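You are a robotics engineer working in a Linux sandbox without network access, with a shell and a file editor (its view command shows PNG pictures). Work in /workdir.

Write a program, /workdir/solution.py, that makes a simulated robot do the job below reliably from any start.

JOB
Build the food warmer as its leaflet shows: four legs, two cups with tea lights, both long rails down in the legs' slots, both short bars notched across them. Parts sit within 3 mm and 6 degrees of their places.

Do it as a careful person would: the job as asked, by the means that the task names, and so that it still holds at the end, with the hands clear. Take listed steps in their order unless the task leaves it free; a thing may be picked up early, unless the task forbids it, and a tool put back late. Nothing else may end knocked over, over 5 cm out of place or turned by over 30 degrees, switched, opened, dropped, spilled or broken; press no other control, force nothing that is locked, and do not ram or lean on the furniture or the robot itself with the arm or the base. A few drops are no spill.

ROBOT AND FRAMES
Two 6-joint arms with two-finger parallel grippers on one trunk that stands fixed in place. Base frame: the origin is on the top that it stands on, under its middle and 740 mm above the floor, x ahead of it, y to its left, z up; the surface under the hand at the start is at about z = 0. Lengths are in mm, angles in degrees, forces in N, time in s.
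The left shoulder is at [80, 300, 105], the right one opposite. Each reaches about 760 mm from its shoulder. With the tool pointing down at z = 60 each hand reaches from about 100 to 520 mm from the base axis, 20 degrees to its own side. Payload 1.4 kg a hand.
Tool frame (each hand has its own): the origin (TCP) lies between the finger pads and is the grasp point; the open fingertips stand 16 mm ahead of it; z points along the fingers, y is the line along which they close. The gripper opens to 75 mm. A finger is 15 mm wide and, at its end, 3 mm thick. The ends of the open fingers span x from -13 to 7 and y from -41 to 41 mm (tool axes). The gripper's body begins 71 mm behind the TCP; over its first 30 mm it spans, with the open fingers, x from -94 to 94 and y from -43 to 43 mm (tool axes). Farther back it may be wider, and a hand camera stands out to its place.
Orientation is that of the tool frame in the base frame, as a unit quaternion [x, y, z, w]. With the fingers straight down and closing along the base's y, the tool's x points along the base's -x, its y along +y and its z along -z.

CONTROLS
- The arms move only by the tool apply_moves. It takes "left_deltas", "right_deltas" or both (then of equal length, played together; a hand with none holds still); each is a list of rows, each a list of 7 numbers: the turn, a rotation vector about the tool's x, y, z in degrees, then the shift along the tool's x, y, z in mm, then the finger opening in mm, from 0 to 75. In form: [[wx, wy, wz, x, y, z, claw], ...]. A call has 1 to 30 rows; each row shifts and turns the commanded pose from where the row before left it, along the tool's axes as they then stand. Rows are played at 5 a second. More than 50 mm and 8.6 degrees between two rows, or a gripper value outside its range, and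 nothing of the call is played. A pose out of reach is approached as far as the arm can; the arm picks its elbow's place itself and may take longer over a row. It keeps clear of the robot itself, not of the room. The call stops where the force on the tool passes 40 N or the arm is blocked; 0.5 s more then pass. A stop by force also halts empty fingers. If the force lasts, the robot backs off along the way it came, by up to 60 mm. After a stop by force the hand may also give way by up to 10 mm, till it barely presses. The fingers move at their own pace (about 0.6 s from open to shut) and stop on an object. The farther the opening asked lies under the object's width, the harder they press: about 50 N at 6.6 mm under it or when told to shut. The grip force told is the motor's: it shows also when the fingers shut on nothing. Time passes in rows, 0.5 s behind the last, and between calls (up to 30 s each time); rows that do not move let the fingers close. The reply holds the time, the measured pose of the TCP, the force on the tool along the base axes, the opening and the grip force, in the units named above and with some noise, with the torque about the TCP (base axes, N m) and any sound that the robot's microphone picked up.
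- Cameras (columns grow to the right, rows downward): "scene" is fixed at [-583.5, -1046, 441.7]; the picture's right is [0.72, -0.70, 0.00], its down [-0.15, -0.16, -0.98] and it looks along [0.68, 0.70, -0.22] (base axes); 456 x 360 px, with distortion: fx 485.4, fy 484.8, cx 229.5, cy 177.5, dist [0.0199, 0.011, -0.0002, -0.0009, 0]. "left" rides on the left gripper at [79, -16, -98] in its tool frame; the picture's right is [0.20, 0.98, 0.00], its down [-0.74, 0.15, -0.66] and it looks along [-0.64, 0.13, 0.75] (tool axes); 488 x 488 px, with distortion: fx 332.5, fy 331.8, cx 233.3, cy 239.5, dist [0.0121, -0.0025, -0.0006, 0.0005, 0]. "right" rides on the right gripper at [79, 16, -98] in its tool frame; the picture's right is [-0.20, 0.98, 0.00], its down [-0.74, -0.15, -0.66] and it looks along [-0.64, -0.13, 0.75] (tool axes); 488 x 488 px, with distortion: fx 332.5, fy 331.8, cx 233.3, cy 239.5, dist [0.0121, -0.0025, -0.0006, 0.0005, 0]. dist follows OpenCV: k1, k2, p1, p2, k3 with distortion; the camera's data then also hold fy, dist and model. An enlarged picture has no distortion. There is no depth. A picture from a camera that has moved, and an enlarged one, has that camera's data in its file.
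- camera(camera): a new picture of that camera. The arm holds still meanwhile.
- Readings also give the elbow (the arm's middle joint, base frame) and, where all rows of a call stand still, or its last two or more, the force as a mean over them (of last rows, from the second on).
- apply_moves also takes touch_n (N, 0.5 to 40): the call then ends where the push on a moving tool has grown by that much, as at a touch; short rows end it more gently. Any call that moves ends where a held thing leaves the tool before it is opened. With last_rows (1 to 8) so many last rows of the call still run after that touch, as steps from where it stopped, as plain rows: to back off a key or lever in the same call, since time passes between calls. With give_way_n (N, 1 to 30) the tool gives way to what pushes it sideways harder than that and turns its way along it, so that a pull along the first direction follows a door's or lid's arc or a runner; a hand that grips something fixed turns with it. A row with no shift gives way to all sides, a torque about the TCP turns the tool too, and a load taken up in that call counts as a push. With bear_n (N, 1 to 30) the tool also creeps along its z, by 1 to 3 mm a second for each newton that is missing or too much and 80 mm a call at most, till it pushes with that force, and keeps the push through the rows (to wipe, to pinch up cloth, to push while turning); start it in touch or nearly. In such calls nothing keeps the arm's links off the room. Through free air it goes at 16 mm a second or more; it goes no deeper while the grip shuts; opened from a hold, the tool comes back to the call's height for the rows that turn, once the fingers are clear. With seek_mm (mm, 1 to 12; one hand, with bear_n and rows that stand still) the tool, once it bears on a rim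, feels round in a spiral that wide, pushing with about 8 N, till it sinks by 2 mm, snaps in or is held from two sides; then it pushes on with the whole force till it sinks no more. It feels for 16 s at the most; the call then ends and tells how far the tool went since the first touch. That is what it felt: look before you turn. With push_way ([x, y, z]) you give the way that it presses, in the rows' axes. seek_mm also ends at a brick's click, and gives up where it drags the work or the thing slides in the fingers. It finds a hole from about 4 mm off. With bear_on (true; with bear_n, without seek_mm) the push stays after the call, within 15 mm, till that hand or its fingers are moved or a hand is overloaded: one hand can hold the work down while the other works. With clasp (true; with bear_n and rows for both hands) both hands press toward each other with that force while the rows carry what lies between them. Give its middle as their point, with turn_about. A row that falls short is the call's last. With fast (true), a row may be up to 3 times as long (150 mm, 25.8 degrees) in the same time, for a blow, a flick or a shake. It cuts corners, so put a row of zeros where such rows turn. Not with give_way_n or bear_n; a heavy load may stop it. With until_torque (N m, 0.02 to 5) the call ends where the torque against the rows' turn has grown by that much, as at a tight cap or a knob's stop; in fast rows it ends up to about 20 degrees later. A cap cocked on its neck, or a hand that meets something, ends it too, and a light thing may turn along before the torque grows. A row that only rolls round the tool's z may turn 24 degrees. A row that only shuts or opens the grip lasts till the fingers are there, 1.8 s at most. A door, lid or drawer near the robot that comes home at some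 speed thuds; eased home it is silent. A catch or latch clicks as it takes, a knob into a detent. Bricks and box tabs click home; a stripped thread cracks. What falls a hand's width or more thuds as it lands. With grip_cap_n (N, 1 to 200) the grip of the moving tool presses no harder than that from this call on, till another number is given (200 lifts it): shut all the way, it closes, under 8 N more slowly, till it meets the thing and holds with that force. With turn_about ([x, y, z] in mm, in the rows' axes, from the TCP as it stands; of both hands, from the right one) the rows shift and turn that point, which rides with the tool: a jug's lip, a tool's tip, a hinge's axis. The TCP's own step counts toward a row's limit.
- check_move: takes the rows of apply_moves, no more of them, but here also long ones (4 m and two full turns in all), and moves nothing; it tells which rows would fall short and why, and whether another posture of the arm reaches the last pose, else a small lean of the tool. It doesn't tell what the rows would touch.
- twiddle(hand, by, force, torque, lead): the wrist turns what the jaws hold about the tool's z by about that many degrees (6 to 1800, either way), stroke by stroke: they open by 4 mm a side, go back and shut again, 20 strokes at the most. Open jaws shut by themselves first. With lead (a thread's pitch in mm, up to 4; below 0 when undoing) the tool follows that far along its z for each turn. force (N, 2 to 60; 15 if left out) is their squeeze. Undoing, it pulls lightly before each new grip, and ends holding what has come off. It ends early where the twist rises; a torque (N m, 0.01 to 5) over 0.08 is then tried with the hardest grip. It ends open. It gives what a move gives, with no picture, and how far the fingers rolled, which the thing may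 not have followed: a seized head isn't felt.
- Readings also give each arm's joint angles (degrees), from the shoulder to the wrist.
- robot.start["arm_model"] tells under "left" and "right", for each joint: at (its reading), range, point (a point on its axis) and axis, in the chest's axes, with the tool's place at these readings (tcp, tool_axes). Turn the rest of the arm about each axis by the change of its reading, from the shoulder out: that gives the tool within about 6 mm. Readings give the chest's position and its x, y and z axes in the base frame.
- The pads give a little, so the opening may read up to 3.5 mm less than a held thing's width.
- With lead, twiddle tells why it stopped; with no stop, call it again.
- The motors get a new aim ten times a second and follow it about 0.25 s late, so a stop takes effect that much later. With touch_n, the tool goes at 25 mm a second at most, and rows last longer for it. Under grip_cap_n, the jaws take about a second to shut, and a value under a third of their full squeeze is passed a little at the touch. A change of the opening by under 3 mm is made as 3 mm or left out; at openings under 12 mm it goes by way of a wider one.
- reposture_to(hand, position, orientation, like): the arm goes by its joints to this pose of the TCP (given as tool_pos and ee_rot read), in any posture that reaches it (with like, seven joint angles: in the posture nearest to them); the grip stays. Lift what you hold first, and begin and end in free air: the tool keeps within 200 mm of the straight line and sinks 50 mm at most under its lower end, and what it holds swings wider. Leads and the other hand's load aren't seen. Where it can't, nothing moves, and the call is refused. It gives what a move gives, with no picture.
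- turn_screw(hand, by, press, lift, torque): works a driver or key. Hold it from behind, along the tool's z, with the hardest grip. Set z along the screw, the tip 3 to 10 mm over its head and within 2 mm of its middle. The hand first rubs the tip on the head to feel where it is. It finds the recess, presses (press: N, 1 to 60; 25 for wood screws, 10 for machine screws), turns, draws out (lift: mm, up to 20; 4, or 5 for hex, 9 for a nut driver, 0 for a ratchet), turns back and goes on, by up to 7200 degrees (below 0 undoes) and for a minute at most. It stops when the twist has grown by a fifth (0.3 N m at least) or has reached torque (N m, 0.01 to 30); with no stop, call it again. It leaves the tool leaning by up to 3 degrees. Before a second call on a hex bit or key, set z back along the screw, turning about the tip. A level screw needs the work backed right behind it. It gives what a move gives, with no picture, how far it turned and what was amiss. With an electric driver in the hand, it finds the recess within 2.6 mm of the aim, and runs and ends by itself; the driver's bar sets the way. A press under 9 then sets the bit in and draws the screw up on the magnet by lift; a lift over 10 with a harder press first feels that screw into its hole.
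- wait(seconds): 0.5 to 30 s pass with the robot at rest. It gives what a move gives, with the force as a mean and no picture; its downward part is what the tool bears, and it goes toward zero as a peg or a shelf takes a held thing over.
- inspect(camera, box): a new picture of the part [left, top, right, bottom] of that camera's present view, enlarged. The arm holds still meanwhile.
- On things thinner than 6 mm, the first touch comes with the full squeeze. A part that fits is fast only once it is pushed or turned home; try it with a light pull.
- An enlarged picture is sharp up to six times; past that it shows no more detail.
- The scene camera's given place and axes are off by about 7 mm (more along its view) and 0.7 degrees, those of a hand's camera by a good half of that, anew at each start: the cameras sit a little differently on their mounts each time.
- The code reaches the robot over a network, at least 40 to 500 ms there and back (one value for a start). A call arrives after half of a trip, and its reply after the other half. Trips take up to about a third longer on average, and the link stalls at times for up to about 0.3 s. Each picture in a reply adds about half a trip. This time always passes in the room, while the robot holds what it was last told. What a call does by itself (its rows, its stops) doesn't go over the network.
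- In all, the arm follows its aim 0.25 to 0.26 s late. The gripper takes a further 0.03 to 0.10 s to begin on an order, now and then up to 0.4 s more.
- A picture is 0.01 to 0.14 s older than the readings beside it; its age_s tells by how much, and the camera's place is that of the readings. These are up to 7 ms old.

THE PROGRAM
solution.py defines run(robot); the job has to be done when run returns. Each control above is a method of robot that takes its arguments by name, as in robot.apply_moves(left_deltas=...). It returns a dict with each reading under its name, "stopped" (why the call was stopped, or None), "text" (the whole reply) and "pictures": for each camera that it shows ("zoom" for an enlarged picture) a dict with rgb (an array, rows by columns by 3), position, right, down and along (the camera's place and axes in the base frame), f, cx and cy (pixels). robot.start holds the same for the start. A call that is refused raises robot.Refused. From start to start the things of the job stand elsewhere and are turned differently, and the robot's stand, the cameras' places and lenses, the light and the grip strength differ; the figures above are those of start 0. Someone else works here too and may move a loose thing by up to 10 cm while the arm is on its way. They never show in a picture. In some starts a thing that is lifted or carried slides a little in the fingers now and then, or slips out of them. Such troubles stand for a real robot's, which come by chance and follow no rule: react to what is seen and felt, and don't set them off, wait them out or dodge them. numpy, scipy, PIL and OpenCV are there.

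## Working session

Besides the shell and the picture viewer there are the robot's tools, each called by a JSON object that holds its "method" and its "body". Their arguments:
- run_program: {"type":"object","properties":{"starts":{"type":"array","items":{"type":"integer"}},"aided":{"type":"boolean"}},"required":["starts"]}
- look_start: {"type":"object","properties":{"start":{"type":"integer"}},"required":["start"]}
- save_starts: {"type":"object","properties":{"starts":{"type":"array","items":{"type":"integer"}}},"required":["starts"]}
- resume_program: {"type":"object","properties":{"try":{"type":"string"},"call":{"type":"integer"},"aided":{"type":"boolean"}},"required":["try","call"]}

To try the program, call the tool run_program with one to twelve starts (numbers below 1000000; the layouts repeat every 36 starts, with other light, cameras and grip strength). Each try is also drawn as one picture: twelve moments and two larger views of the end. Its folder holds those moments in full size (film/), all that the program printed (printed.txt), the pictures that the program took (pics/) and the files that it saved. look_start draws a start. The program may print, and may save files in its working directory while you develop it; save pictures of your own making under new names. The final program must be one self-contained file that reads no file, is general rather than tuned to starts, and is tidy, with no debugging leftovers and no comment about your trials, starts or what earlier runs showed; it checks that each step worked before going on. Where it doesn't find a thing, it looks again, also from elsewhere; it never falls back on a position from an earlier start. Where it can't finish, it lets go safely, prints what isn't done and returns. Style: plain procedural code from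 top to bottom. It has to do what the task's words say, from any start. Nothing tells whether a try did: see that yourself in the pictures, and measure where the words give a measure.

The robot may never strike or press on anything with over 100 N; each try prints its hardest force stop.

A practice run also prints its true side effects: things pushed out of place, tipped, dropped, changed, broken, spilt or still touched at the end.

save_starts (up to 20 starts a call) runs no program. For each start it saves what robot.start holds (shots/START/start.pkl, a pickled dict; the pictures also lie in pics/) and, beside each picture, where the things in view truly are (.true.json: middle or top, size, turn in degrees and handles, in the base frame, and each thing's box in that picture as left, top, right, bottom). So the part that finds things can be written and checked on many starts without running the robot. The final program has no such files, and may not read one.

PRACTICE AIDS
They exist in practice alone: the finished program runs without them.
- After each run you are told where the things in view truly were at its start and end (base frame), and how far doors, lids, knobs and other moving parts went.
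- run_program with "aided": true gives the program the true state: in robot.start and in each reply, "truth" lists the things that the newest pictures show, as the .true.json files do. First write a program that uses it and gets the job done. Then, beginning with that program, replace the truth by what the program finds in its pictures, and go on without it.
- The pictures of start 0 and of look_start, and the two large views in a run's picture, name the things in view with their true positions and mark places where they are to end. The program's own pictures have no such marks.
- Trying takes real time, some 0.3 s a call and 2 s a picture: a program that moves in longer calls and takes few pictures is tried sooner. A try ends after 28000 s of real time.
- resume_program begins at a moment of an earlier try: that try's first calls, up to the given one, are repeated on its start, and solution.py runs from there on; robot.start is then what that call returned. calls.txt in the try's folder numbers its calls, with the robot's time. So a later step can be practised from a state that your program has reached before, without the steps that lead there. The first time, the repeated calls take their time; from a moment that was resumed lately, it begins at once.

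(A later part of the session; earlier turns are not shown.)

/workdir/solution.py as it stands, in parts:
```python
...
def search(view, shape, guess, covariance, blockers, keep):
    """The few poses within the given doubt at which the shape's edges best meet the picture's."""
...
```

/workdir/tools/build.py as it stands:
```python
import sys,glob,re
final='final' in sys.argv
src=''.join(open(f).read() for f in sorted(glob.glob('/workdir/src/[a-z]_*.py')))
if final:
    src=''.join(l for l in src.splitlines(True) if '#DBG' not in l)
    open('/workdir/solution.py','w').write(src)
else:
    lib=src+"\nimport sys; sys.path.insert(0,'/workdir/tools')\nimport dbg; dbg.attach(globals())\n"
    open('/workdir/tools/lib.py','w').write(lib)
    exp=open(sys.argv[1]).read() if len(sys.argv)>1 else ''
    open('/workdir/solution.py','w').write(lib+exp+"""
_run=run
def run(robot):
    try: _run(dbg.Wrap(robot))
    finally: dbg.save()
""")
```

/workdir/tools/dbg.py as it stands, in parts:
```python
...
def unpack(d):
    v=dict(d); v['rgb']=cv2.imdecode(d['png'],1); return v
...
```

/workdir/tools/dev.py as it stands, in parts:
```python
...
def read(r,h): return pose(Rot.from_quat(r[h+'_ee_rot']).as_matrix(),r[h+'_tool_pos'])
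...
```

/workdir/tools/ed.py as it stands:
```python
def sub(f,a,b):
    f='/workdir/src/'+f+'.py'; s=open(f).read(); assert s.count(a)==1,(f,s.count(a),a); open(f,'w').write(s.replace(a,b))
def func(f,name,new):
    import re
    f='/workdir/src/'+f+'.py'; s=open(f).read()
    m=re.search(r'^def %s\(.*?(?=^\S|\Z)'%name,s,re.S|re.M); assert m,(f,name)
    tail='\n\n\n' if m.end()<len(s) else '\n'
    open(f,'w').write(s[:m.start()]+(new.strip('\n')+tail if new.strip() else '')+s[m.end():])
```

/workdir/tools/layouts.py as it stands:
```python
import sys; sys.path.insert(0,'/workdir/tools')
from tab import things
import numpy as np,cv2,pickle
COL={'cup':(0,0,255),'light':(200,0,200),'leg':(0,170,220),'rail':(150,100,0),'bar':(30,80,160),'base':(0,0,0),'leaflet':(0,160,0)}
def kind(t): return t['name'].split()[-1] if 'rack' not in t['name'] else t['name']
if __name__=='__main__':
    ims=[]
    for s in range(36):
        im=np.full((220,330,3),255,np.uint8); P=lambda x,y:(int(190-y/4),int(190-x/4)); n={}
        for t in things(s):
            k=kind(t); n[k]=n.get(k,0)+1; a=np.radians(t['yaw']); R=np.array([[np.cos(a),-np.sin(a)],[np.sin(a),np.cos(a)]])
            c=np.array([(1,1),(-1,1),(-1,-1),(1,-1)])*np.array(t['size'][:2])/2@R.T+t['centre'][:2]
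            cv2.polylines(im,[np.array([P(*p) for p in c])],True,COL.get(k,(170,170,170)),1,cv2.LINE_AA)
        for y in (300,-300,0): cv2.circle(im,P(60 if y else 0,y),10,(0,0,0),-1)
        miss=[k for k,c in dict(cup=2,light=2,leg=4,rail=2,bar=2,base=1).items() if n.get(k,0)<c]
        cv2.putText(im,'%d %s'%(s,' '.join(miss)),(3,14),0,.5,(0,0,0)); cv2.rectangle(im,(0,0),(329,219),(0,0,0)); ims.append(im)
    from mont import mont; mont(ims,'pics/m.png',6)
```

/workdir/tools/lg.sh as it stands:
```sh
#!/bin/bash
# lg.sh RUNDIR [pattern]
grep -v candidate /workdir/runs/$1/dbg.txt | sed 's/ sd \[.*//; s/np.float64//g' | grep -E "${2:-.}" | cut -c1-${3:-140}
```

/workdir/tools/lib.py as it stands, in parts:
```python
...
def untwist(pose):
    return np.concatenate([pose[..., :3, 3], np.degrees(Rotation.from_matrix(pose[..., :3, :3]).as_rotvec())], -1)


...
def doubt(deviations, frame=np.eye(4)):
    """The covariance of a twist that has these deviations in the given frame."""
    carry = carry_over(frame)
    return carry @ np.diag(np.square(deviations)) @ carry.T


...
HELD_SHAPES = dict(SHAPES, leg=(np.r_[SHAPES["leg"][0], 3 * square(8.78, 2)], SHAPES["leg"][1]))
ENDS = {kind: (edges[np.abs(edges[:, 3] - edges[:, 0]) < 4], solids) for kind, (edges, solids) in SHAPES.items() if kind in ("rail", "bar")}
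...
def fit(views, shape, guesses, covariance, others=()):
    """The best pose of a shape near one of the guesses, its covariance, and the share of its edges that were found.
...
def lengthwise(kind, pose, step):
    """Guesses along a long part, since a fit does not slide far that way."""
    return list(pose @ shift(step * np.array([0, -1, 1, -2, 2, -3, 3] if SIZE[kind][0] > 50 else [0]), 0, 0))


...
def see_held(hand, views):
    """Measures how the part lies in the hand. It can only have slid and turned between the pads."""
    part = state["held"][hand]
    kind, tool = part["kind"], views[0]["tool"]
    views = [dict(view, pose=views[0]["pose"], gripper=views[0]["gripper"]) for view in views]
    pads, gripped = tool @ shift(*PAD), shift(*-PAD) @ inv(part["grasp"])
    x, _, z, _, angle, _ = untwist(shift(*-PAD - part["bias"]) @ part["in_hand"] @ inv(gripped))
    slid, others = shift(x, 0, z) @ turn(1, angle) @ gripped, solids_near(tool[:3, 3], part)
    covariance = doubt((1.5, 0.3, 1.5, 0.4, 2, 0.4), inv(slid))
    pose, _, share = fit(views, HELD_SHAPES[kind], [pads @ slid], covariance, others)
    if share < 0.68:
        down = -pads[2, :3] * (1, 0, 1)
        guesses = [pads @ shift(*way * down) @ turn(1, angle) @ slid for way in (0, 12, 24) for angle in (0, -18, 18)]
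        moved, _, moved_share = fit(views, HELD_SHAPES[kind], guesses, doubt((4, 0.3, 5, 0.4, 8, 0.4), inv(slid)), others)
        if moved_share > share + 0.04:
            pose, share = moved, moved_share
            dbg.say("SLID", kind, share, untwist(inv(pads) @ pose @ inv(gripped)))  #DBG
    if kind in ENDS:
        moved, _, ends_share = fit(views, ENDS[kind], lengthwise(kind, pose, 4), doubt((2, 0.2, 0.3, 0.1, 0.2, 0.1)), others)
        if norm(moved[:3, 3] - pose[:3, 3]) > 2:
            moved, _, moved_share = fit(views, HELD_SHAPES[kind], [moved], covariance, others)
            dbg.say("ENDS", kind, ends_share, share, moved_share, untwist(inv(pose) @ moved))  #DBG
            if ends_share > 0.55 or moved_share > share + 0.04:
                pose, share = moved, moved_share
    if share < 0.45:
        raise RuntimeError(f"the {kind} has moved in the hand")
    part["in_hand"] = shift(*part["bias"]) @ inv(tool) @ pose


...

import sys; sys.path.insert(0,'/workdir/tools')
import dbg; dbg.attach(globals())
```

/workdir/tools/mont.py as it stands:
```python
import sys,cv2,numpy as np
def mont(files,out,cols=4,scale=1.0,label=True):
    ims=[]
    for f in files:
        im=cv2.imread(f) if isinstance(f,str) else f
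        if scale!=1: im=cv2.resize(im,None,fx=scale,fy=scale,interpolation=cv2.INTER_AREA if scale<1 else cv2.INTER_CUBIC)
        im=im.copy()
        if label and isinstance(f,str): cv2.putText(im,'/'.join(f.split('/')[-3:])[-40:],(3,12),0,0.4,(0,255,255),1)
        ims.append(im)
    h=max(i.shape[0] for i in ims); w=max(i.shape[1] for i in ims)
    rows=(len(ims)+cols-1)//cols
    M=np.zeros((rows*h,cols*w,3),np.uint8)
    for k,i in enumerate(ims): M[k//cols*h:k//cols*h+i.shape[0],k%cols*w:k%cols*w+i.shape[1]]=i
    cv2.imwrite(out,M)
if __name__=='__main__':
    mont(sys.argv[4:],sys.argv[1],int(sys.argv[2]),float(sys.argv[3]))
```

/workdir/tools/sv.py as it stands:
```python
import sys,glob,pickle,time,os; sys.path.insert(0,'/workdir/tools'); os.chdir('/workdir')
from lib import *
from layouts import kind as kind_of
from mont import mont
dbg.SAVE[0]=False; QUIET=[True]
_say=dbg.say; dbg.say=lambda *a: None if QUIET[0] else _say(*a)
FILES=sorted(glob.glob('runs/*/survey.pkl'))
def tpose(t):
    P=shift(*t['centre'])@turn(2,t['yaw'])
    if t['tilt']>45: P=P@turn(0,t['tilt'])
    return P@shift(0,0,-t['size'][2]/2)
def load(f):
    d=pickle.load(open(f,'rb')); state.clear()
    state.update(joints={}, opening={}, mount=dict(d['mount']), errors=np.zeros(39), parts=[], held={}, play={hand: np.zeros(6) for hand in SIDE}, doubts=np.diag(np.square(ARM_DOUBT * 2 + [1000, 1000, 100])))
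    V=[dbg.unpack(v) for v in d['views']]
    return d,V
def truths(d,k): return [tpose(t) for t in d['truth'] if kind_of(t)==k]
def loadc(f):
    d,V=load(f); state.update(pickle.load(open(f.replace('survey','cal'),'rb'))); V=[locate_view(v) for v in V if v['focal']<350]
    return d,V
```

```bash
cd /workdir && cat src/c_fit.py | sed -n '60,200p'
```

```text
    keep = in_sight(view, at(pose, points), blockers, border) & ((np.abs(facing) > 0.7) | ~rows[:, 7:].any(1))
    keep[keep] = ~hidden(points[keep], eye, solids, -0.15)
    return points[keep], along[keep]


def edge_geometry(view, points, along, pose):
    """Where edge points lie in the picture, their normals there, and how far a twist moves them that way."""
    uv = pixels(view, at(pose, points))
    normals = unit(pixels(view, at(pose, points + 0.1 * along)) - uv)[:, ::-1] * (-1, 1)
    in_camera = inv(view["pose"]) @ pose
    local = at(in_camera, points)
    slope = np.c_[normals, -(normals * local[:, :2]).sum(1) / local[:, 2]] * view["focal"] / local[:, 2:]
    slope = slope @ in_camera[:3, :3]
    return uv, normals, np.c_[slope, np.radians(np.cross(points, slope))]


def crowding(uv, points, along):
    """How many of a shape's edges coincide in the picture at each edge point."""
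    i, j = cKDTree(uv).query_pairs(2.4, output_type="ndarray").T
    other_edge = norm(np.cross(points[i] - points[j], along[i]), axis=1) > 1
    return 1 + np.bincount(np.r_[i[other_edge], j[other_edge]], minlength=len(uv))


def edges_across(view, uv, normals, reach):
    """The offsets and strengths of the picture's edges along each normal."""
    steps = np.arange(-reach - 1, reach + 1.01, 0.5)
    colours = 0
    for aside in (-1.5, 0, 1.5):
        spots = (uv + aside * normals[:, ::-1] * (1, -1))[:, None] + steps[:, None] * normals[:, None]
        colours += cv2.remap(view["image"], spots.astype(np.float32), None, cv2.INTER_CUBIC,
                             borderMode=cv2.BORDER_REPLICATE) / 3
    change = (colours[:, 2:] - colours[:, :-2]) / colours[:, 1:-1]
    contrast = np.sqrt(change.mean(2) ** 2 + 9 * change.var(2))
    linear = contrast * colours.mean(2)[:, 1:-1] ** 2
    before, here, after = linear[:, :-2], linear[:, 1:-1], linear[:, 2:]
    peak, contrast = (here > before) & (here >= after), contrast[:, 1:-1]
    offsets = steps[2:-2] + 0.25 * (before - after) / np.minimum(before - 2 * here + after, -1e-9) * peak
    return offsets, peak * contrast ** 2 / (contrast ** 2 + 0.03 ** 2) * np.minimum(contrast / 0.15 + 0.4, 1)


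def edge_maps(view, spread):
    """For each of twelve directions, how much of an edge there is within so many pixels."""
    maps = view["maps"]
    if not maps:
        logs = np.log(view["image"])
        logs = logs + 2 * (logs - logs.mean(2, keepdims=True))
        dx, dy = cv2.Sobel(logs, cv2.CV_32F, 1, 0) / 8, cv2.Sobel(logs, cv2.CV_32F, 0, 1) / 8
        cos, sin = (cv2.GaussianBlur(m.mean(2), (0, 0), 1) for m in (dx * dx - dy * dy, 2 * dx * dy))
        size = np.hypot(cos, sin) + 1e-9
        strength = size / (size + 0.025 ** 2) * np.minimum(1.3 * size / cv2.dilate(size, np.ones((5, 5))), 1)
        match = (np.maximum(cos * np.cos(a) + sin * np.sin(a), 0) / size for a in np.arange(12) * np.pi / 6)
        maps[0] = [(255 * strength * np.square(m * m)).astype(np.uint8) for m in match]
    if spread not in maps:
        disc = cv2.getStructuringElement(cv2.MORPH_ELLIPSE, (2 * spread + 1,) * 2)
        wide = [cv2.GaussianBlur(cv2.dilate(m, disc), (0, 0), 0.5 + spread / 2) for m in maps[0]]
        maps[spread] = np.pad(wide, ((0, 0), (1, 1), (1, 1)), constant_values=38)
    return maps[spread]


def search(view, shape, guess, covariance, blockers, keep):
    """The few poses within the given doubt at which the shape's edges best meet the picture's."""
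    random = np.random.default_rng(0)
    points, along = edge_points(view, shape, guess, blockers, 5, -10)
    if len(points) < 8:
        return [guess]
    chosen = random.permutation(len(points))[:160]
    points = points[chosen]
    _, normals, slopes = edge_geometry(view, points, along[chosen], guess)
    direction = np.round(np.arctan2(normals[:, 1], normals[:, 0]) * 12 / np.pi).astype(int) % 12
    variances, axes = np.linalg.eigh(covariance)
    scale = (axes * np.sqrt(variances.clip(0))).T

    def score(trials, spread):
        maps, uv = edge_maps(view, spread), pixels(view, at(guess @ twist(trials @ scale), points))
        spots = np.rint(uv + 1).astype(int).clip(0, np.array(maps.shape[:0:-1]) - 1)
        return maps[direction, spots[..., 1], spots[..., 0]].mean(1) / 255 - 0.004 * (trials ** 2).sum(1)

    metric = scale @ slopes.T @ slopes @ scale.T / len(points)
    trials = random.normal(size=(2500, 6)) * np.linspace(0, 2, 2500)[:, None] ** 0.4
    for spread in [s for s in (12, 6, 3, 1) if s < max(0.8 * np.sqrt(np.trace(metric)), 2)]:
        stride = np.linalg.cholesky(inv(metric / (0.6 * spread) ** 2 + 4 * np.eye(6))).T
        trials = trials[np.argsort(-score(trials, spread))[:30]]
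        for size in (1, 1, 1, 0.5, 0.5):
            near = trials[:, None] + size * random.normal(size=(30, 24, 6)) @ stride
            near[:, 0] = trials
            scores = score(near.reshape(-1, 6), spread).reshape(30, -1)
            trials = near[np.arange(30), scores.argmax(1)]
    best = []
    for trial in trials[np.argsort(-scores.max(1))]:
        if all((trial - other) @ metric @ (trial - other) > 4 for other in best):
            best.append(trial)
    return [guess @ twist(trial @ scale) for trial in best[:keep]]


def refine(views, shape, pose, guess, covariance, blockers, widths):
    """Draws a pose onto the pictures' edges. Gives its merit, the pose, its covariance and the share of edges found."""
    prior = inv(covariance + 1e-6 * np.eye(6))
    for width in widths:
        found = []
        for view, solids in zip(views, blockers):
            points, along = edge_points(view, shape, pose, solids, 4)
            if len(points) > 2:
                uv, normals, slopes = edge_geometry(view, points, along, pose)
                found.append((slopes, crowding(uv, points, along), *edges_across(view, uv, normals, int(3 * width + 1))))
        if not found:
            return -30, guess, covariance, 0
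        slopes, crowds, offsets, strengths = (np.concatenate(column) for column in zip(*found))
        step, off_guess = np.zeros(6), untwist(inv(guess) @ pose)
        for _ in range(6):
            votes = strengths * np.exp(-0.5 * ((offsets - (slopes @ step)[:, None]) / width) ** 2)
            weight = 1 / (votes.sum(1) + 0.25) / (2 * width) ** 2 / crowds
            information = slopes.T @ (slopes * (weight * votes.sum(1))[:, None]) + prior
            step = np.linalg.solve(information, slopes.T @ (weight * (votes * offsets).sum(1)) - prior @ off_guess)
        pose = pose @ twist(step)
    merit = ((votes.max(1) - 0.3 - 0.003 * off_guess @ prior @ off_guess) / crowds).sum()
    return merit, pose, inv(information), votes.max(1).sum() / (len(votes) + 10)


def fit(views, shape, guesses, covariance, others=()):
    """The best pose of a shape near one of the guesses, its covariance, and the share of its edges that were found.
    The views are of one scene, the widest first, and each narrows the search for the next."""
    views = [dict(view, image=smooth(view), maps={}) for view in views]
    blockers, best = [view["gripper"] + list(others) for view in views], []
    for guess in guesses:
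        results = [(0, guess, covariance / 25, 0)]
        for count, view in enumerate(views):
            keep = 1 + 4 // len(guesses) // len(results)
            results = [refine(views[:count + 1], shape, start, guess, covariance, blockers, widths)
                       for _, pose, spread, _ in results for scope, widths in ((25, FINE), (400, FINE if count else COARSE))
                       for start in search(view, shape, pose, narrower(scope * spread, 2 * covariance), blockers[count], keep)]
            results = sorted(results, key=lambda result: -result[0])[:2 if len(guesses) < 3 else 1]
        best.append(results[0])
    dbg.fitted(views, shape, max(best, key=lambda result: result[0])[1:], blockers, guesses[np.argmax([b[0] for b in best])], covariance)  #DBG
    return max(best, key=lambda result: result[0])[1:]
```

```bash
cd /workdir && cat > tools/t43.py <<'E'
from sv import *
import re
for r in sorted(glob.glob('runs/03[3-9]_start*')+glob.glob('runs/040_start*')):
    if not os.path.exists(r+'/dbg.txt'): continue
    L=[(int(m.group(1)),float(m.group(2))) for m in re.finditer(r'fit (\d+) ends share ([\d.]+)',open(r+'/dbg.txt').read())]
    for n,sh in [x for x in L if x[1]<0.5][:6]:
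        f=r+'/fits/%03d.pkl'%n
        if not os.path.exists(f): continue
        d=pickle.load(open(f,'rb')); V=[dbg.unpack(v) for v in d['views']]
        prev=pickle.load(open(r+'/fits/%03d.pkl'%(n-1),'rb')); kind=prev['kind']; pose=prev['res'][0]
        if kind not in ENDS: continue
        others=d['blockers'][0][len(V[0]['gripper']):]
        out=[]
        for step in (4,9):
            m,_,s=fit(V,ENDS[kind],lengthwise(kind,pose,step),doubt((step/2,.2,.3,.1,.2,.1)),others)
            ms=fit(V,HELD_SHAPES[kind],[m],prev['cov'],others)[2]
            out.append('dx %.1f ends %.2f all %.2f'%(untwist(inv(pose)@m)[0],s,ms))
        print(r[5:],n,kind,'was %.2f'%prev['res'][2],*out,sep=' | ',flush=True)
E
python tools/t43.py
```

```text
034_start50 | 672 | rail | was 0.50 | dx 8.4 ends 0.30 all 0.50 | dx 35.3 ends 0.33 all 0.45
034_start50 | 677 | rail | was 0.50 | dx 10.0 ends 0.31 all 0.49 | dx -39.2 ends 0.31 all 0.48
034_start50 | 682 | rail | was 0.51 | dx 10.4 ends 0.32 all 0.49 | dx -38.6 ends 0.30 all 0.50
034_start50 | 687 | rail | was 0.50 | dx 10.0 ends 0.33 all 0.49 | dx -36.7 ends 0.31 all 0.50
034_start50 | 692 | rail | was 0.46 | dx -0.1 ends 0.34 all 0.47 | dx 26.4 ends 0.28 all 0.41
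034_start50 | 696 | rail | was 0.47 | dx -0.0 ends 0.34 all 0.48 | dx -0.0 ends 0.35 all 0.48
038_start111 | 317 | rail | was 0.65 | dx 0.0 ends 0.50 all 0.64 | dx 0.0 ends 0.50 all 0.66
038_start111 | 328 | rail | was 0.66 | dx 0.1 ends 0.47 all 0.66 | dx 0.1 ends 0.45 all 0.66
039_start120 | 383 | bar | was 0.90 | dx -0.0 ends 0.42 all 0.90 | dx -0.0 ends 0.42 all 0.90
039_start123 | 498 | bar | was 0.79 | dx -5.6 ends 0.13 all 0.66 | dx 15.1 ends 0.33 all 0.83
039_start123 | 502 | bar | was 0.83 | dx -5.8 ends 0.13 all 0.66 | dx 19.3 ends 0.39 all 0.87
039_start123 | 506 | bar | was 0.85 | dx -10.8 ends 0.33 all 0.55 | dx 23.9 ends 0.36 all 0.86
039_start123 | 510 | bar | was 0.83 | dx -10.4 ends 0.31 all 0.58 | dx 22.4 ends 0.27 all 0.89
039_start123 | 514 | bar | was 0.85 | dx -11.1 ends 0.26 all 0.54 | dx 23.3 ends 0.31 all 0.87
039_start123 | 518 | bar | was 0.81 | dx -9.0 ends 0.25 all 0.54 | dx 21.1 ends 0.27 all 0.89
039_start128 | 329 | rail | was 0.60 | dx 0.0 ends 0.49 all 0.60 | dx 0.0 ends 0.49 all 0.60
040_start132 | 415 | rail | was 0.54 | dx -0.0 ends 0.49 all 0.54 | dx -0.0 ends 0.49 all 0.54
040_start135 | 394 | rail | was 0.69 | dx 0.2 ends 0.46 all 0.67 | dx 0.2 ends 0.47 all 0.67
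040_start135 | 397 | rail | was 0.71 | dx 0.3 ends 0.48 all 0.69 | dx 0.3 ends 0.48 all 0.70
040_start135 | 400 | rail | was 0.73 | dx 0.2 ends 0.43 all 0.65 | dx 0.3 ends 0.43 all 0.65
040_start135 | 446 | rail | was 0.70 | dx -0.0 ends 0.49 all 0.70 | dx -0.1 ends 0.49 all 0.71
040_start135 | 449 | rail | was 0.69 | dx -0.0 ends 0.47 all 0.69 | dx 0.0 ends 0.47 all 0.70
040_start137 | 332 | rail | was 0.70 | dx -0.2 ends 0.48 all 0.70 | dx -0.2 ends 0.48 all 0.70
040_start137 | 335 | rail | was 0.71 | dx -0.1 ends 0.48 all 0.71 | dx -0.1 ends 0.48 all 0.71
040_start142 | 594 | bar | was 0.82 | dx -0.4 ends 0.49 all 0.82 | dx -0.4 ends 0.49 all 0.83
040_start142 | 600 | bar | was 0.82 | dx 10.9 ends 0.39 all 0.66 | dx 10.4 ends 0.39 all 0.66
```

```bash
cd /workdir && cat > /tmp/e4.py <<'E'
import sys; sys.path.insert(0,'/workdir/tools')
from ed import *
sub('i_look','''        moved, _, ends_share = fit(views, ENDS[kind], lengthwise(kind, pose, 4), doubt((2, 0.2, 0.3, 0.1, 0.2, 0.1)), others)
''','''        for step in (4, 9):
            sliding = doubt((step / 2, 0.2, 0.3, 0.1, 0.2, 0.1))
            moved, _, ends_share = fit(views, ENDS[kind], lengthwise(kind, pose, step), sliding, others)
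            if ends_share > 0.45:
                break
''')
E
python /tmp/e4.py; for r in 038_start117 039_start122 040_start135 040_start138; do echo == $r; tools/lg.sh $r "TROUBLE|PASSED rail|CHECK rail|gripped rail|sight.*rail" 150; done
```

```text
== 038_start117
[396 1116s] sight 0.71 rail(163,-117) e[ 2.  2. -2.] y-0 t1
[400 1126s] sight 0.65 rail(162,-119) e[ 1.  0. -1.] y-0 t1
[403 1130s] gripped rail 5.40
[425 1216s] PASSED rail 14 height -2.51 [ 1.58 -0.4  -2.78 -0.31  0.17 -0.2 ]
[432 1240s] CHECK rail 0.81 [-0.95 -0.33 -0.22 -0.93 -0.06 -0.29] free 0.81 [-0.94 -0.41 -0.34 -0.92 -0.07 -0.29]
[437 1263s] sight 0.65 rail(500,60) e[ 7.  4. -4.] y0 t2
[441 1275s] sight 0.73 rail(496,57) e[ 3.  1. -2.] y0 t1
[445 1280s] gripped rail 5.40
[471 1392s] PASSED rail 14 height 1.50 [ 1.45  0.75  0.39  0.97 -0.72 -0.06]
[478 1411s] CHECK rail 0.60 [ 0.79 -2.2   0.43 -0.5   0.23  0.82] free 0.79 [ 0.04 -0.92  2.14 -1.5   1.65 -0.42]
[482 1434s] CHECK rail 0.73 [-0.36 -1.69  0.52 -0.63  0.05  0.69] free 0.81 [ 0.06 -0.53  2.54 -1.25  1.57 -0.29]
[482 1434s] TROUBLE a rail does not sit in its place
[488 1457s] sight 0.79 rail(176,154) e[-0.  2. -1.] y-1 t1
[492 1470s] sight 0.78 rail(176,154) e[-0.  2. -2.] y-1 t1
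[496 1475s] gripped rail 5.40
[512 1547s] PASSED rail 14 height -1.25 [ 0.36 -0.23 -1.92  0.19  0.43  0.02]
[519 1573s] CHECK rail 0.78 [-1.15  0.28 -0.05  0.32 -0.19 -0.23] free 0.79 [-1.27  0.33 -0.1   0.31 -0.35 -0.39]
== 039_start122
[387 1199s] sight 0.72 rail(362,-269) e[-3. -3.  0.] y-0 t1
[391 1209s] sight 0.74 rail(364,-268) e[-1. -2. -1.] y-0 t1
[395 1218s] gripped rail 5.30
[423 1348s] PASSED rail 14 height 2.40 [ 0.25 -0.8   0.35 -0.45  1.31 -0.25]
[430 1374s] CHECK rail 0.70 [ 0.61  2.95  0.36 -0.69 -0.28  1.  ] free 0.81 [ 1.54  0.67  2.78  0.65 -1.22  0.01]
[433 1387s] CHECK rail 0.70 [ 1.02  2.12  0.68 -0.23 -0.06  0.88] free 0.74 [ 0.97  1.13  2.17  0.37 -0.57  0.51]
[433 1387s] TROUBLE a rail does not sit in its place
[441 1417s] sight 0.75 rail(363,14) e[-1.  3.  1.] y0 t1
[445 1429s] sight 0.66 rail(363,14) e[-1.  3.  0.] y0 t1
[448 1438s] gripped rail 5.30
[464 1528s] PASSED rail 14 height 0.28 [ 2.    0.8   0.24  0.42 -0.03  0.03]
[471 1573s] CHECK rail 0.76 [ 0.55  0.98 -0.17  0.84 -0.04 -0.12] free 0.76 [ 0.53  1.09 -0.28  0.83 -0.12 -0.19]
[478 1619s] sight 0.74 rail(449,-246) e[ 0. -1. -0.] y0 t113
[482 1640s] sight 0.76 rail(449,-245) e[-0. -0. -2.] y0 t113
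[484 1652s] gripped rail 23.20
[489 1695s] TROUBLE the right arm did not get through: stopped in row 7 (right hand): the held thing left the tool; the commanded pose is now the meas
[521 1901s] sight 0.53 rail(165,145) e[ 9. 14. 13.] y-1 t167
[525 1919s] sight 0.57 rail(162,141) e[ 6. 10.  6.] y-2 t171
[535 1951s] gripped rail 5.60
[543 2039s] sight 0.52 rail(280,-61) e[ 1. -4.  0.] y1 t76
[547 2070s] sight 0.49 rail(280,-61) e[ 1. -4. -1.] y1 t76
[550 2088s] gripped rail 5.30
[569 2261s] PASSED rail 14 height 0.21 [ 1.01  0.4   0.1   0.14  0.07 -0.28]
[576 2321s] CHECK rail 0.75 [ 1.06 -0.31 -0.02  1.46 -0.06  0.15] free 0.75 [ 1.07 -0.28 -0.04  1.44 -0.09  0.11]
== 040_start135
[122  609s] TROUBLE a cup is no longer where it was
[418 1829s] sight 0.72 rail(139,-140) e[-1.  1.  2.] y0 t0
[422 1840s] sight 0.69 rail(138,-142) e[-2. -1. -0.] y0 t1
[426 1846s] gripped rail 5.50
[450 1950s] PASSED rail 14 height 4.54 [ 2.44 -1.33  0.9  -0.2   2.32  0.25]
[458 1984s] CHECK rail 0.59 [ 1.83 -1.64  1.08 -0.95  0.26  1.68] free 0.72 [ 1.69 -0.91  2.1  -1.51  2.48 -0.24]
[464 2007s] CHECK rail 0.60 [ 0.35 -2.11  0.16 -1.09  0.23  1.49] free 0.71 [ 0.51 -0.71  2.09 -1.85  1.88  0.17]
[464 2007s] TROUBLE a rail does not sit in its place
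[469 2030s] sight 0.72 rail(401,-3) e[ 1.  1. -1.] y0 t1
[473 2043s] sight 0.77 rail(402,-4) e[ 2.  0. -1.] y0 t1
[478 2049s] gripped rail 5.30
[510 2218s] PASSED rail 14 height 1.04 [ 3.49  0.18 -0.2   0.43 -0.79  0.41]
[518 2242s] CHECK rail 0.78 [ 2.16  0.8   0.03  1.14  0.08 -0.12] free 0.78 [2.11 0.73 0.11 1.21 0.64 0.55]
[524 2257s] sight 0.73 rail(362,-237) e[-0. -2.  0.] y-0 t1
[528 2266s] sight 0.72 rail(362,-237) e[-0. -2.  1.] y-0 t1
[531 2271s] gripped rail 5.30
[557 2363s] PASSED rail 14 height -1.23 [ 0.81  0.31 -1.37  0.81  0.09  0.03]
[564 2388s] CHECK rail 0.78 [-0.36  0.7  -0.27  1.08  0.02 -0.15] free 0.78 [-0.38  0.92 -0.56  1.04  0.26  0.04]
== 040_start138
[359 1390s] sight 0.77 rail(388,-3) e[-2.  1.  2.] y-0 t0
[363 1402s] sight 0.66 rail(388,-6) e[-2. -2.  0.] y-0 t1
[370 1413s] gripped rail 5.50
[397 1537s] PASSED rail 14 height 2.77 [2.73 0.11 1.08 0.52 1.08 0.01]
[404 1575s] CHECK rail 0.64 [ 1.98  2.78 -0.24  0.07  0.34 -0.76] free 0.81 [2.5  1.3  1.56 0.85 1.91 0.69]
[407 1596s] CHECK rail 0.74 [ 3.62 -0.97 -0.26 -0.54  0.3   0.8 ] free 0.82 [ 3.11 -0.41  1.18 -0.87  1.72  0.19]
[407 1596s] TROUBLE a rail does not sit in its place
[411 1614s] sight 0.64 rail(375,333) e[0. 1. 0.] y0 t1
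[415 1628s] sight 0.71 rail(376,333) e[1. 1. 0.] y0 t1
[417 1638s] gripped rail 5.30
[435 1763s] PASSED rail 14 height 0.10 [ 1.69 -0.13 -0.45  0.18 -0.35 -0.01]
[442 1786s] CHECK rail 0.81 [ 1.07  0.12 -0.13  0.98  0.05  0.21] free 0.81 [ 1.11  0.15 -0.17  0.96  0.09  0.25]
[446 1806s] sight 0.72 rail(427,-17) e[-0. -0.  1.] y-0 t1
[450 1821s] sight 0.72 rail(426,-19) e[-1. -2.  1.] y-0 t1
[455 1826s] gripped rail 5.30
[477 1914s] PASSED rail 14 height -0.36 [ 1.61  0.21 -0.55 -0.29  0.12  0.36]
[484 1942s] CHECK rail 0.77 [-0.35 -1.08 -0.2  -1.67  0.16  0.18] free 0.78 [-0.3  -1.11 -0.23 -1.69  0.26  0.09]
```

```bash
cd /workdir && python tools/build.py final && cp -r src src_041 && wc solution.py && sed -n 1,285p solution.py
```

```text
  1984  13512 101147 solution.py
"""Builds the food warmer: cups, tea lights, legs, rails and bars, in the order of its leaflet.

Poses are 4 x 4 matrices in the base frame, in mm and degrees. Parts are found by their colour and
measured by fitting their edges to the hand cameras' pictures. A part's frame lies in the middle of its
underside, with x along its length or its slot.
"""
import itertools

import cv2
import numpy as np
from numpy.linalg import inv, norm
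from scipy.spatial import ConvexHull, cKDTree
from scipy.spatial.transform import Rotation

SIDE = {"left": 1, "right": -1}
OTHER = {"left": "right", "right": "left"}
CORNERS = ((1, 1), (-1, 1), (-1, -1), (1, -1))
state = {}


# ---------------------------------------------------------------- poses and solids

def turn(axis, degrees):
    """A turn about axis 0, 1 or 2. Like shift, it also takes arrays."""
    angle = np.radians(degrees)
    i, j = (axis + 1) % 3, (axis + 2) % 3
    pose = np.tile(np.eye(4), np.shape(angle) + (1, 1))
    pose[..., i, i] = pose[..., j, j] = np.cos(angle)
    pose[..., j, i] = np.sin(angle)
    pose[..., i, j] = -np.sin(angle)
    return pose


def shift(x, y, z):
    pose = np.tile(np.eye(4), np.broadcast(x, y, z).shape + (1, 1))
    pose[..., 0, 3], pose[..., 1, 3], pose[..., 2, 3] = x, y, z
    return pose


def twist(step):
    """The pose for a shift and a rotation vector, six numbers in all."""
    step = np.asarray(step, float)
    pose = shift(step[..., 0], step[..., 1], step[..., 2])
    pose[..., :3, :3] = Rotation.from_rotvec(np.radians(step[..., 3:])).as_matrix()
    return pose


def untwist(pose):
    return np.concatenate([pose[..., :3, 3], np.degrees(Rotation.from_matrix(pose[..., :3, :3]).as_rotvec())], -1)


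def at(pose, points):
    """Points given in the frame of a pose (or of each of many), seen from outside."""
    points = np.asarray(points, float)
    if pose.ndim == 2:
        return points @ pose[:3, :3].T + pose[:3, 3]
    return points @ pose[..., :3, :3].swapaxes(-1, -2) + pose[..., None, :3, 3]


def unit(vectors):
    return vectors / np.maximum(norm(vectors, axis=-1, keepdims=True), 1e-9)


def yaw_of(pose):
    return np.degrees(np.arctan2(pose[1, 0], pose[0, 0]))


def tilt_of(pose):
    return np.degrees(np.arccos(np.clip(pose[2, 2], -1, 1)))


def carry_over(pose):
    """Takes a small twist from the frame of the pose into the outer frame."""
    axes = pose[:3, :3]
    return np.block([[axes, np.radians(np.cross(pose[:3, 3], axes.T).T)], [np.zeros((3, 3)), axes]])


def doubt(deviations, frame=np.eye(4)):
    """The covariance of a twist that has these deviations in the given frame."""
    carry = carry_over(frame)
    return carry @ np.diag(np.square(deviations)) @ carry.T


def narrower(first, second):
    """What is left of two independent doubts."""
    return inv(inv(first + 1e-6 * np.eye(6)) + inv(second + 1e-6 * np.eye(6)))


def box(low, high):
    """A solid is convex and is kept as its corners and its planes (normal, distance)."""
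    low, high = np.minimum(low, high), np.maximum(low, high)
    corners = np.array(list(itertools.product(*zip(low, high))), float)
    return corners, np.c_[np.r_[np.eye(3), -np.eye(3)], np.r_[high, -low]]


def hull(corners):
    planes = np.unique(ConvexHull(corners).equations.round(4), axis=0)
    return np.array(corners, float), planes * [1, 1, 1, -1]


def rim(radius, z, count, centre=(0, 0)):
    angle = np.arange(count) * 2 * np.pi / count
    return np.c_[centre[0] + radius * np.cos(angle), centre[1] + radius * np.sin(angle), np.full(count, z)]


def drum(radius, low, high, centre=(0, 0), count=16):
    return hull(np.r_[rim(radius, low, count, centre), rim(radius, high, count, centre)])


def placed(solids, pose):
    moved = []
    for corners, planes in solids:
        normals = planes[:, :3] @ pose[:3, :3].T
        moved.append((at(pose, corners), np.c_[normals, planes[:, 3] + normals @ pose[:3, 3]]))
    return moved


def hidden(points, eye, solids, grow):
    """Which of the points lie behind a solid as seen from the eye."""
    result = np.zeros(len(points), bool)
    for _, planes in solids:
        rate = (points - eye) @ planes[:, :3].T
        rate[np.abs(rate) < 1e-9] = 1e-9
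        cut = (planes[:, 3] + grow - planes[:, :3] @ eye) / rate
        result |= np.where(rate < 0, cut, 0).max(1) < np.where(rate > 0, cut, 1).min(1).clip(max=1)
    return result


# ---------------------------------------------------------------- the arms

UPPER_ARM, FOREARM, FOREARM_ANGLE = 264, np.hypot(245, 60), np.arctan2(60, 245)
FLANGE_TO_TOOL = turn(1, 90) @ shift(44, 0, 166.3)
LOWEST, HIGHEST = np.array([-140, -87, -65, -87.5, -87.5, -117.5]), np.array([140, 117, 84, 87.5, 87.5, 117.5])
TOOL_DOWN = turn(1, 180)


def links(hand, joints):
    """The frames of elbow, wrist, hand root and tool at these joint angles."""
    q = np.moveaxis(joints, -1, 0)
    elbow = shift(60, 300 * SIDE[hand], 105) @ turn(2, q[0]) @ shift(20, 0, 0) @ turn(1, q[1]) @ shift(0, 0, UPPER_ARM)
    wrist = elbow @ turn(1, q[2]) @ shift(245, 0, 60)
    root = wrist @ turn(1, q[3]) @ shift(74, 0, 0)
    return elbow, wrist, root, root @ turn(2, q[4]) @ turn(0, q[5]) @ FLANGE_TO_TOOL


def forward(hand, joints):
    return links(hand, joints)[3]


def inverse(hand, pose):
    """The joint angles for a pose of the tool, or for each of many. A stretched elbow is past its limit."""
    flange = shift(-60, -300 * SIDE[hand], -105) @ pose @ inv(FLANGE_TO_TOOL)
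    swing = np.arctan2(flange[..., 1, 3], flange[..., 0, 3])
    flange = turn(2, -np.degrees(swing)) @ flange
    side = np.arcsin(np.clip(flange[..., 1, 0], -1, 1))
    pitch = np.arctan2(-flange[..., 2, 0], flange[..., 0, 0])
    roll = np.arctan2(-flange[..., 1, 2], flange[..., 1, 1])
    out, up = flange[..., 0, 3] - 20 - 74 * np.cos(pitch), flange[..., 2, 3] + 74 * np.sin(pitch)
    bend = np.arccos(np.clip((out ** 2 + up ** 2 - UPPER_ARM ** 2 - FOREARM ** 2) / (2 * UPPER_ARM * FOREARM), -1, 1))
    shoulder = np.arctan2(out, up) - np.arctan2(FOREARM * np.sin(bend), UPPER_ARM + FOREARM * np.cos(bend))
    elbow = bend + FOREARM_ANGLE - np.pi / 2
    return np.degrees(np.stack([swing, shoulder, elbow, pitch - shoulder - elbow, side, roll], -1))


def joint_room(joints):
    """How many degrees the nearest joint limit is away. The elbow's limit lies short of the stretch."""
    return np.minimum(joints - LOWEST, HIGHEST - joints).min(-1)


def limited(joints, margin=0):
    """Joint angles brought within their limits. An arm that would stretch too far draws its wrist straight back."""
    excess = (LOWEST[2] + margin - joints[..., 2:3]).clip(0)
    return (joints + excess * (0, -0.49, 1, -0.51, 0, 0)).clip(LOWEST + margin, HIGHEST - margin)


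# ---------------------------------------------------------------- the shapes of parts and fingers

def edge(start, end, radius=0, outward=(0, 0, 0)):
    """With a radius it is the outline of a rounded edge, which shows only toward the outward side."""
    return [np.r_[start, end, radius, outward]]


def loop(points):
    return [e for a, b in zip(points, np.roll(points, -1, 0)) for e in edge(a, b)]


def circle(radius, z, centre=(0, 0)):
    return loop(rim(radius * 1.001, z, 48, centre))


def flanks(radius, bottom, top):
    """The outline of a round wall."""
    return edge((0, 0, bottom), (0, 0, top), radius) + edge((0, 0, top), (0, 0, bottom), radius)


def square(half, z, centre=(0, 0)):
    return loop([(centre[0] + a * half, centre[1] + b * half, z) for a, b in CORNERS])


def base_shape():
    edges, solids = [], [box((-111, -79, 1), (111, 79, 12)), box((-109, -77, 0), (109, 77, 13))]
    for s in (1, -1):
        edges += edge((-109, s * 77, 10), (109, s * 77, 10), 3, (0, s * 0.7, 0.7))
        edges += edge((s * 109, -77, 10), (s * 109, 77, 10), 3, (s * 0.7, 0, 0.7))
        edges += circle(27.1, 19.1, (s * 40, 0)) + circle(24.3, 19.1, (s * 40, 0))
    for x, y in np.multiply(CORNERS, (90, 56)):
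        edges += square(13.73, 35, (x, y)) + square(9.55, 35, (x, y))
        for a, b in np.multiply(CORNERS, 13.73):
            edges += edge((x + a, y + b, 16), (x + a, y + b, 35))
        solids.append(box((x - 13.73, y - 13.73, 13), (x + 13.73, y + 13.73, 35)))
    return edges, solids


def cup_shape():
    return circle(23.5, 20) + circle(20.77, 20) + circle(23.5, 1.3) + flanks(23.5, 1.3, 20), [drum(23.4, 1.3, 19.9, count=32)]


def light_shape():
    """The wick counts several times over, since it alone tells which way up the light is."""
    edges = circle(19, 23.7) + circle(18.3, 24) + circle(19, 0.65) + flanks(19, 0.65, 23.7) + 4 * flanks(0.72, 25, 30)
    return edges, [drum(18.95, 0.65, 23.6, count=32)]


def leg_shape():
    edges, solids = square(8.78, 2) + 2 * square(8.78, 73.9), [box((-8.78, -8.78, 2), (8.78, 8.78, 73.9))]
    for a, b in np.multiply(CORNERS, 8.78):
        edges += edge((a, b, 2), (a, b, 86.5)) + edge((a, 0.418 * b, 73.9), (a, 0.418 * b, 86.5))
    for side in (6.23, -6.23):
        foot, neck, top = ([(a * x, side + b * y, z) for a, b in CORNERS] for x, y, z in
                           ((8.78, 2.55, 73.9), (8.78, 2.55, 86.5), (7.5, 1.27, 88)))
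        edges += loop(neck) + loop(top)
        solids.append(hull(foot + neck + top))
    return edges, solids


def strip_shape(half_outline, blocks):
    """A flat part 6 mm thick, from half of its outline and the blocks (x0, x1, z0, z1) that fill that half.
    The short edges count several times over, since they alone tell where it is along its length."""
    outline = half_outline + [(-x, z) for x, z in half_outline[::-1]]
    edges = [e for y in (3, -3) for e in loop([(x, y, z) for x, z in outline])]
    edges += [e for e in edges if abs(e[5] - e[2]) > 3] + 3 * [e for x, z in outline for e in edge((x, -3, z), (x, 3, z))]
    return edges, [box((s * x0, -3, z0), (s * x1, 3, z1)) for x0, x1, z0, z1 in blocks for s in (1, -1)]


def rail_shape():
    outline = [(78.4, 0), (80, 1.6), (80, 4), (100, 4), (100, 1.6), (101.6, 0), (112, 0), (112, 20.2), (108.2, 24),
               (46.7, 24), (45.7, 23), (45.7, 11.6), (38.3, 11.6), (38.3, 23), (37.3, 24)]
    return strip_shape(outline, [(0, 37.3, 0, 24), (0, 78.4, 0, 11.6), (46.7, 108.2, 4, 24), (101.6, 112, 0, 20.2)])


def bar_shape():
    outline = [(51.1, 0), (52.3, 1.2), (52.3, 12.4), (59.7, 12.4), (59.7, 1.2), (60.9, 0), (80, 0), (80, 20.2), (76.2, 24)]
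    return strip_shape(outline, [(0, 51.1, 0, 24), (0, 76.2, 12.4, 24), (60.9, 80, 0, 20.2)])


def finger_shape(opening):
    """The edges of both fingers, and the solids of the gripper that its camera sees, in the tool frame."""
    lines = [((7.36, -0.06, 4), (7.26, 3.25, -50)), ((7.5, 3.28, 12), (7.43, 6.66, -7)),
             ((7.69, 7.57, -13), (7.81, 21.17, -46)), ((-17.15, 0.04, 0), (-54.72, 2.49, -42))]
    lines += [((6.25, 0.6, 16), (6.25, 1.9, 16))] * 3
    edges, solids = [], [box((-94, -44, -85), (6, 44, -63))]
    for s in (1, -1):
        for line in lines:
            edges += edge(*(np.add(line, (0, opening / 2, 0)) * (1, s, 1)))
        solids += placed(FINGER[s], shift(0, s * opening / 2, 0))
    return np.array(edges), solids


def finger_solids(s):
    levels = [(15, -4, 0, 2.5), (-10, -25, 0.8, 6.5), (-46, -58, 2.7, 20), (-62, -94, 3.5, 22)]
    rings = [[(x, s * y, z) for x in (back, 7) for y in (inner, outer)] for z, back, inner, outer in levels]
    return [hull(a + b) for a, b in zip(rings, rings[1:])]


FINGER = {s: finger_solids(s) for s in (1, -1)}
SHAPES = {kind: (np.array(edges), solids) for kind, (edges, solids) in
          dict(base=base_shape(), cup=cup_shape(), light=light_shape(), leg=leg_shape(), rail=rail_shape(),
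               bar=bar_shape()).items()}
# The foot of a held leg counts several times over, since it has to meet the socket.
HELD_SHAPES = dict(SHAPES, leg=(np.r_[SHAPES["leg"][0], 3 * square(8.78, 2)], SHAPES["leg"][1]))
ENDS = {kind: (edges[np.abs(edges[:, 3] - edges[:, 0]) < 4], solids) for kind, (edges, solids) in SHAPES.items() if kind in ("rail", "bar")}


# ---------------------------------------------------------------- fitting a shape to pictures
```

```bash
cd /workdir && sed -n 1,60p src/c_fit.py; sed -n '1,64p;84,140p' src/d_arm.py
```

```text
# ---------------------------------------------------------------- fitting a shape to pictures

# From how many pixels away edges attract, in the rounds of a fit.
COARSE, FINE = (4, 2.5, 1.5, 1, 0.7), (1.5, 1, 0.7)


def make_view(picture, hand):
    """A picture without distortion, with the gripper that hides part of it."""
    rgb, focal, centre = picture["rgb"], picture["f"], np.array([picture["cx"], picture["cy"]])
    if "dist" in picture:
        lens = np.array([[focal, 0, centre[0]], [0, picture["fy"], centre[1]], [0, 0, 1]])
        ideal = np.array([[focal, 0, centre[0]], [0, focal, centre[1]], [0, 0, 1]])
        maps = cv2.initUndistortRectifyMap(lens, np.array(picture["dist"]), None, ideal, rgb.shape[1::-1], cv2.CV_32FC1)
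        rgb = cv2.remap(rgb, *maps, cv2.INTER_CUBIC, borderMode=cv2.BORDER_REPLICATE)
    track(hand, camera_pose(picture) @ inv(state["given_mount"][hand]))
    return locate_view(dict(rgb=rgb, focal=focal, centre=centre, hand=hand, joints=angles(hand), opening=state["opening"][hand]))


def smooth(view):
    return cv2.GaussianBlur(view["rgb"].astype(np.float32) + 12, (0, 0), 0.7)


def locate_view(view):
    """Gives a view its place by the arm's latest calibration."""
    tool = true_pose(view["hand"], view["joints"])
    view.update(tool=tool, pose=tool @ state["mount"][view["hand"]], gripper=placed(finger_shape(view["opening"])[1], tool))
    return view


def pixels(view, points):
    local = (points - view["pose"][:3, 3]) @ view["pose"][:3, :3]
    return local[..., :2] / np.maximum(local[..., 2:], 1) * view["focal"] + view["centre"]


def in_sight(view, points, blockers, border=4):
    """Which points lie in the picture with no blocker in front of them."""
    uv, eye = pixels(view, points), view["pose"][:3, 3]
    free = ((points - eye) @ view["pose"][:3, 2] > 20) & (uv > border).all(1)
    free &= (uv < np.array(view["rgb"].shape[1::-1]) - 1 - border).all(1)
    free[free] = ~hidden(points[free], eye, blockers, 0.8)
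    return free


def edge_points(view, shape, pose, blockers, spacing, border=4):
    """Points on the visible edges of a shape, in its own frame, and the edges' directions there."""
    edges, solids = shape
    eye = at(inv(pose), view["pose"][:3, 3])
    length = norm(pixels(view, at(pose, edges[:, :3])) - pixels(view, at(pose, edges[:, 3:6])), axis=1)
    count = np.clip(length / spacing + np.arange(len(edges)) * 0.618 % 1, 0, 150).astype(int)
    rows = np.repeat(edges, count, 0)
    share = (np.arange(len(rows)) - np.repeat(np.cumsum(count) - count, count) + 0.5) / np.repeat(count, count)
    along, radius = unit(rows[:, 3:6] - rows[:, :3]), rows[:, 6:7]
    points = rows[:, :3] + (rows[:, 3:6] - rows[:, :3]) * share[:, None]
    across = np.cross(along, points - eye)
    across, nearer = unit(across), np.minimum(radius / (norm(across, axis=1, keepdims=True) + 1e-6), 1)
    facing = (across * rows[:, 7:]).sum(1)
    points += radius * (across * np.where(facing < 0, -1, 1)[:, None] * np.sqrt(1 - nearer ** 2) + np.cross(along, across) * nearer)
    keep = in_sight(view, at(pose, points), blockers, border) & ((np.abs(facing) > 0.7) | ~rows[:, 7:].any(1))


# ---------------------------------------------------------------- readings and calibration

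BACKLASH = np.array([0.16, 0.03, 0.03, 0.07, 0.1, 0.1])
DRAG, SAG = np.array([0.5, 1.4, 1.1, 1.2, 1.05, 0.75]), np.array([0, -0.3, -0.25, 0, 0, 0])
LOAD_SAG = {kind: np.array([0, -1, -1, -1, 0, 0]) * sag for kind, sag in dict(cup=0, light=0, leg=0.45, rail=0.65, bar=0.45).items()}
ARM_DOUBT = [15, 8, 4, 0.5, 0.6, 0.01] + [0.6, 0.9, 0.9, 3, 2.5, 3] + [0.7] * 3 + [0.2] * 3


def track(hand, pose):
    """Keeps the joint angles for a reading of the tool's pose, and the play that their change has taken up."""
    joints = inverse(hand, pose)
    play_left = state["play"][hand] - joints + state["joints"].get(hand, joints)
    state["joints"][hand], state["play"][hand] = joints, play_left.clip(-BACKLASH, BACKLASH)


def angles(hand):
    """The joint readings, corrected for the play that has been taken up."""
    return state["joints"][hand] + state["play"][hand]


def note(reply):
    """Keeps the readings of a reply."""
    for hand in SIDE:
        pose = shift(*reply[hand + "_tool_pos"])
        pose[:3, :3] = Rotation.from_quat(reply[hand + "_ee_rot"]).as_matrix()
        track(hand, pose)
        state["opening"][hand] = reply[hand + "_opening"]
    dbg.noted(reply)  #DBG
    return reply


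def camera_pose(picture):
    pose = shift(*picture["position"])
    pose[:3, :3] = Rotation.from_matrix(np.c_[picture["right"], picture["down"], picture["along"]]).as_matrix()
    return pose


def arm_errors(hand, errors=None):
    """How an arm's foot, joints and tool lie off their readings, out of the vector of all that is calibrated."""
    errors = state["errors"] if errors is None else errors
    foot, offsets, tool = np.split(errors[:18] if hand == "left" else errors[18:36], 3)
    origin = shift(60, 300 * SIDE[hand], 0)
    return origin @ twist(foot) @ inv(origin), offsets, twist(tool)


def true_pose(hand, joints=None, errors=None):
    """Where the tool truly is at these readings, or now."""
    foot, offsets, tool = arm_errors(hand, errors)
    return foot @ forward(hand, (angles(hand) if joints is None else joints) + offsets) @ tool


def readings_for(hand, pose):
    """What the joints read when the tool truly is at this pose."""
    foot, offsets, tool = arm_errors(hand)
    return inverse(hand, inv(foot) @ pose @ inv(tool)) - offsets


def base_pose(errors=None):
    x, y, yaw = (state["errors"] if errors is None else errors)[36:]
    return shift(x, y, 0) @ turn(2, yaw)



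def close_up(view, points, margin=12):
    """An enlarged picture of the part of a view that holds these points."""
    size = view["rgb"].shape[0]
    uv = pixels(view, np.asarray(points, float)).clip(0, size)
    half = np.clip(np.ptp(uv, axis=0).max() / 2 + margin, size / 10, size / 2 - 1)
    middle = ((uv.min(0) + uv.max(0)) / 2).clip(half + 0.5, size - half - 0.5)
    reply = state["robot"].inspect(camera=view["hand"], box=np.r_[middle - half, middle + half].round(1).tolist())
    return make_view(reply["pictures"]["zoom"], view["hand"])


def calibrate_mount(hand, views):
    """Finds where a hand's camera sits from how it sees the fingers against the brightest backgrounds."""
    views = sorted(views, key=lambda view: -np.percentile(view["rgb"][150:300], 35))[:5]
    tool, mount = views[0]["tool"], state["mount"][hand]
    views = [dict(view, pose=tool @ mount, gripper=[]) for view in views]
    seen, _, share = fit(views, finger_shape(views[0]["opening"]), [tool], doubt((3.5, 3.5, 3.5, 0.3, 0.3, 0.3), mount))
    if share > 0.4:
        state["mount"][hand] = inv(seen) @ tool @ mount


def base_sighting(view, errors):
    return inv(true_pose(view["hand"], view["joints"], errors) @ state["mount"][view["hand"]]) @ base_pose(errors)


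def sighting_model(view, errors):
    """Where the base should be in the camera's frame, and how that changes with each calibrated number."""
    expected = base_sighting(view, errors)
    changed = np.array([base_sighting(view, errors + 0.01 * row) for row in np.eye(39)])
    return expected, untwist(inv(expected) @ changed).T / 0.01


def play_doubt(view, pose):
    """What the play in the joints leaves open about a thing at this pose."""
    return doubt((0.6, 0.6, 0.6, 0.2, 0.2, 0.2), inv(pose) @ view["tool"])


def base_doubt(view):
    slopes = sighting_model(view, state["errors"])[1]
    return slopes @ state["doubts"] @ slopes.T + play_doubt(view, base_pose())


def learn_from_base(view, seen, covariance):
    """One step of an iterated Kalman filter for the arm's errors and the base's place."""
    measured, noise = inv(view["pose"]) @ seen, 4 * covariance + play_doubt(view, seen)
    before = errors = state["errors"]
    for _ in range(3):
        expected, slopes = sighting_model(view, errors)
        gain = state["doubts"] @ slopes.T @ inv(slopes @ state["doubts"] @ slopes.T + noise)
        errors = before + gain @ (untwist(inv(expected) @ measured) + slopes @ (errors - before))
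    state.update(errors=errors, doubts=state["doubts"] - gain @ slopes @ state["doubts"])
```

```bash
cd /workdir && cat > tools/tidy.py <<'E'
import ast,re,collections
s=open('/workdir/solution.py').read(); t=ast.parse(s)
loads=collections.Counter(n.id for n in ast.walk(t) if isinstance(n,ast.Name) and isinstance(n.ctx,ast.Load))
top=[n.name for n in t.body if isinstance(n,ast.FunctionDef)]+[x.id for n in t.body if isinstance(n,ast.Assign) for tg in n.targets for x in ast.walk(tg) if isinstance(x,ast.Name) and isinstance(x.ctx,ast.Store)]
top+=[(a.asname or a.name) for n in t.body if isinstance(n,(ast.Import,ast.ImportFrom)) for a in n.names]
print('unused top',[n for n in top if not loads[n]],'dups',[k for k,v in collections.Counter(top).items() if v>1])
import builtins
for f in t.body:
    if isinstance(f,ast.FunctionDef):
        st={n.id for n in ast.walk(f) if isinstance(n,ast.Name) and isinstance(n.ctx,ast.Store)}|{a.arg for n in ast.walk(f) if isinstance(n,ast.arguments) for a in n.args+[x for x in (n.vararg,n.kwarg) if x]}|{n.name for n in ast.walk(f) if isinstance(n,(ast.FunctionDef,ast.ExceptHandler)) and n is not f and n.name}
        ld={n.id for n in ast.walk(f) if isinstance(n,ast.Name) and isinstance(n.ctx,ast.Load)}
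        un=[x for x in st-ld if x!='_']; und=[x for x in ld-st-set(top)-set(dir(builtins))]
        if un or und: print(f.name,'unused',un,'undefined',und)
print('longest',sorted((len(l),i+1) for i,l in enumerate(s.splitlines()))[-5:],'over 130:',sum(len(l)>130 for l in s.splitlines()))
print([l for l in s.splitlines() if re.search(r'dbg|DBG|truth|open\(|pickle|start \d|TODO',l)])
print(sorted(set(re.findall(r'state\["(\w+)"\]',s))))
E
python tools/tidy.py
```

```text
unused top ['run'] dups []
arm_balls unused ['wrist'] undefined []
travel unused ['gap'] undefined []
longest [(138, 816), (138, 999), (139, 850), (140, 281), (140, 1496)] over 130: 17
[]
['adrift', 'aim', 'blocked', 'claw', 'doubts', 'drag', 'errors', 'fixtures', 'given_mount', 'given_up', 'held', 'joints', 'last_seen', 'mount', 'opening', 'parts', 'play', 'racks', 'random', 'robot', 'sag', 'stretch', 'table_ends', 'tried']
```

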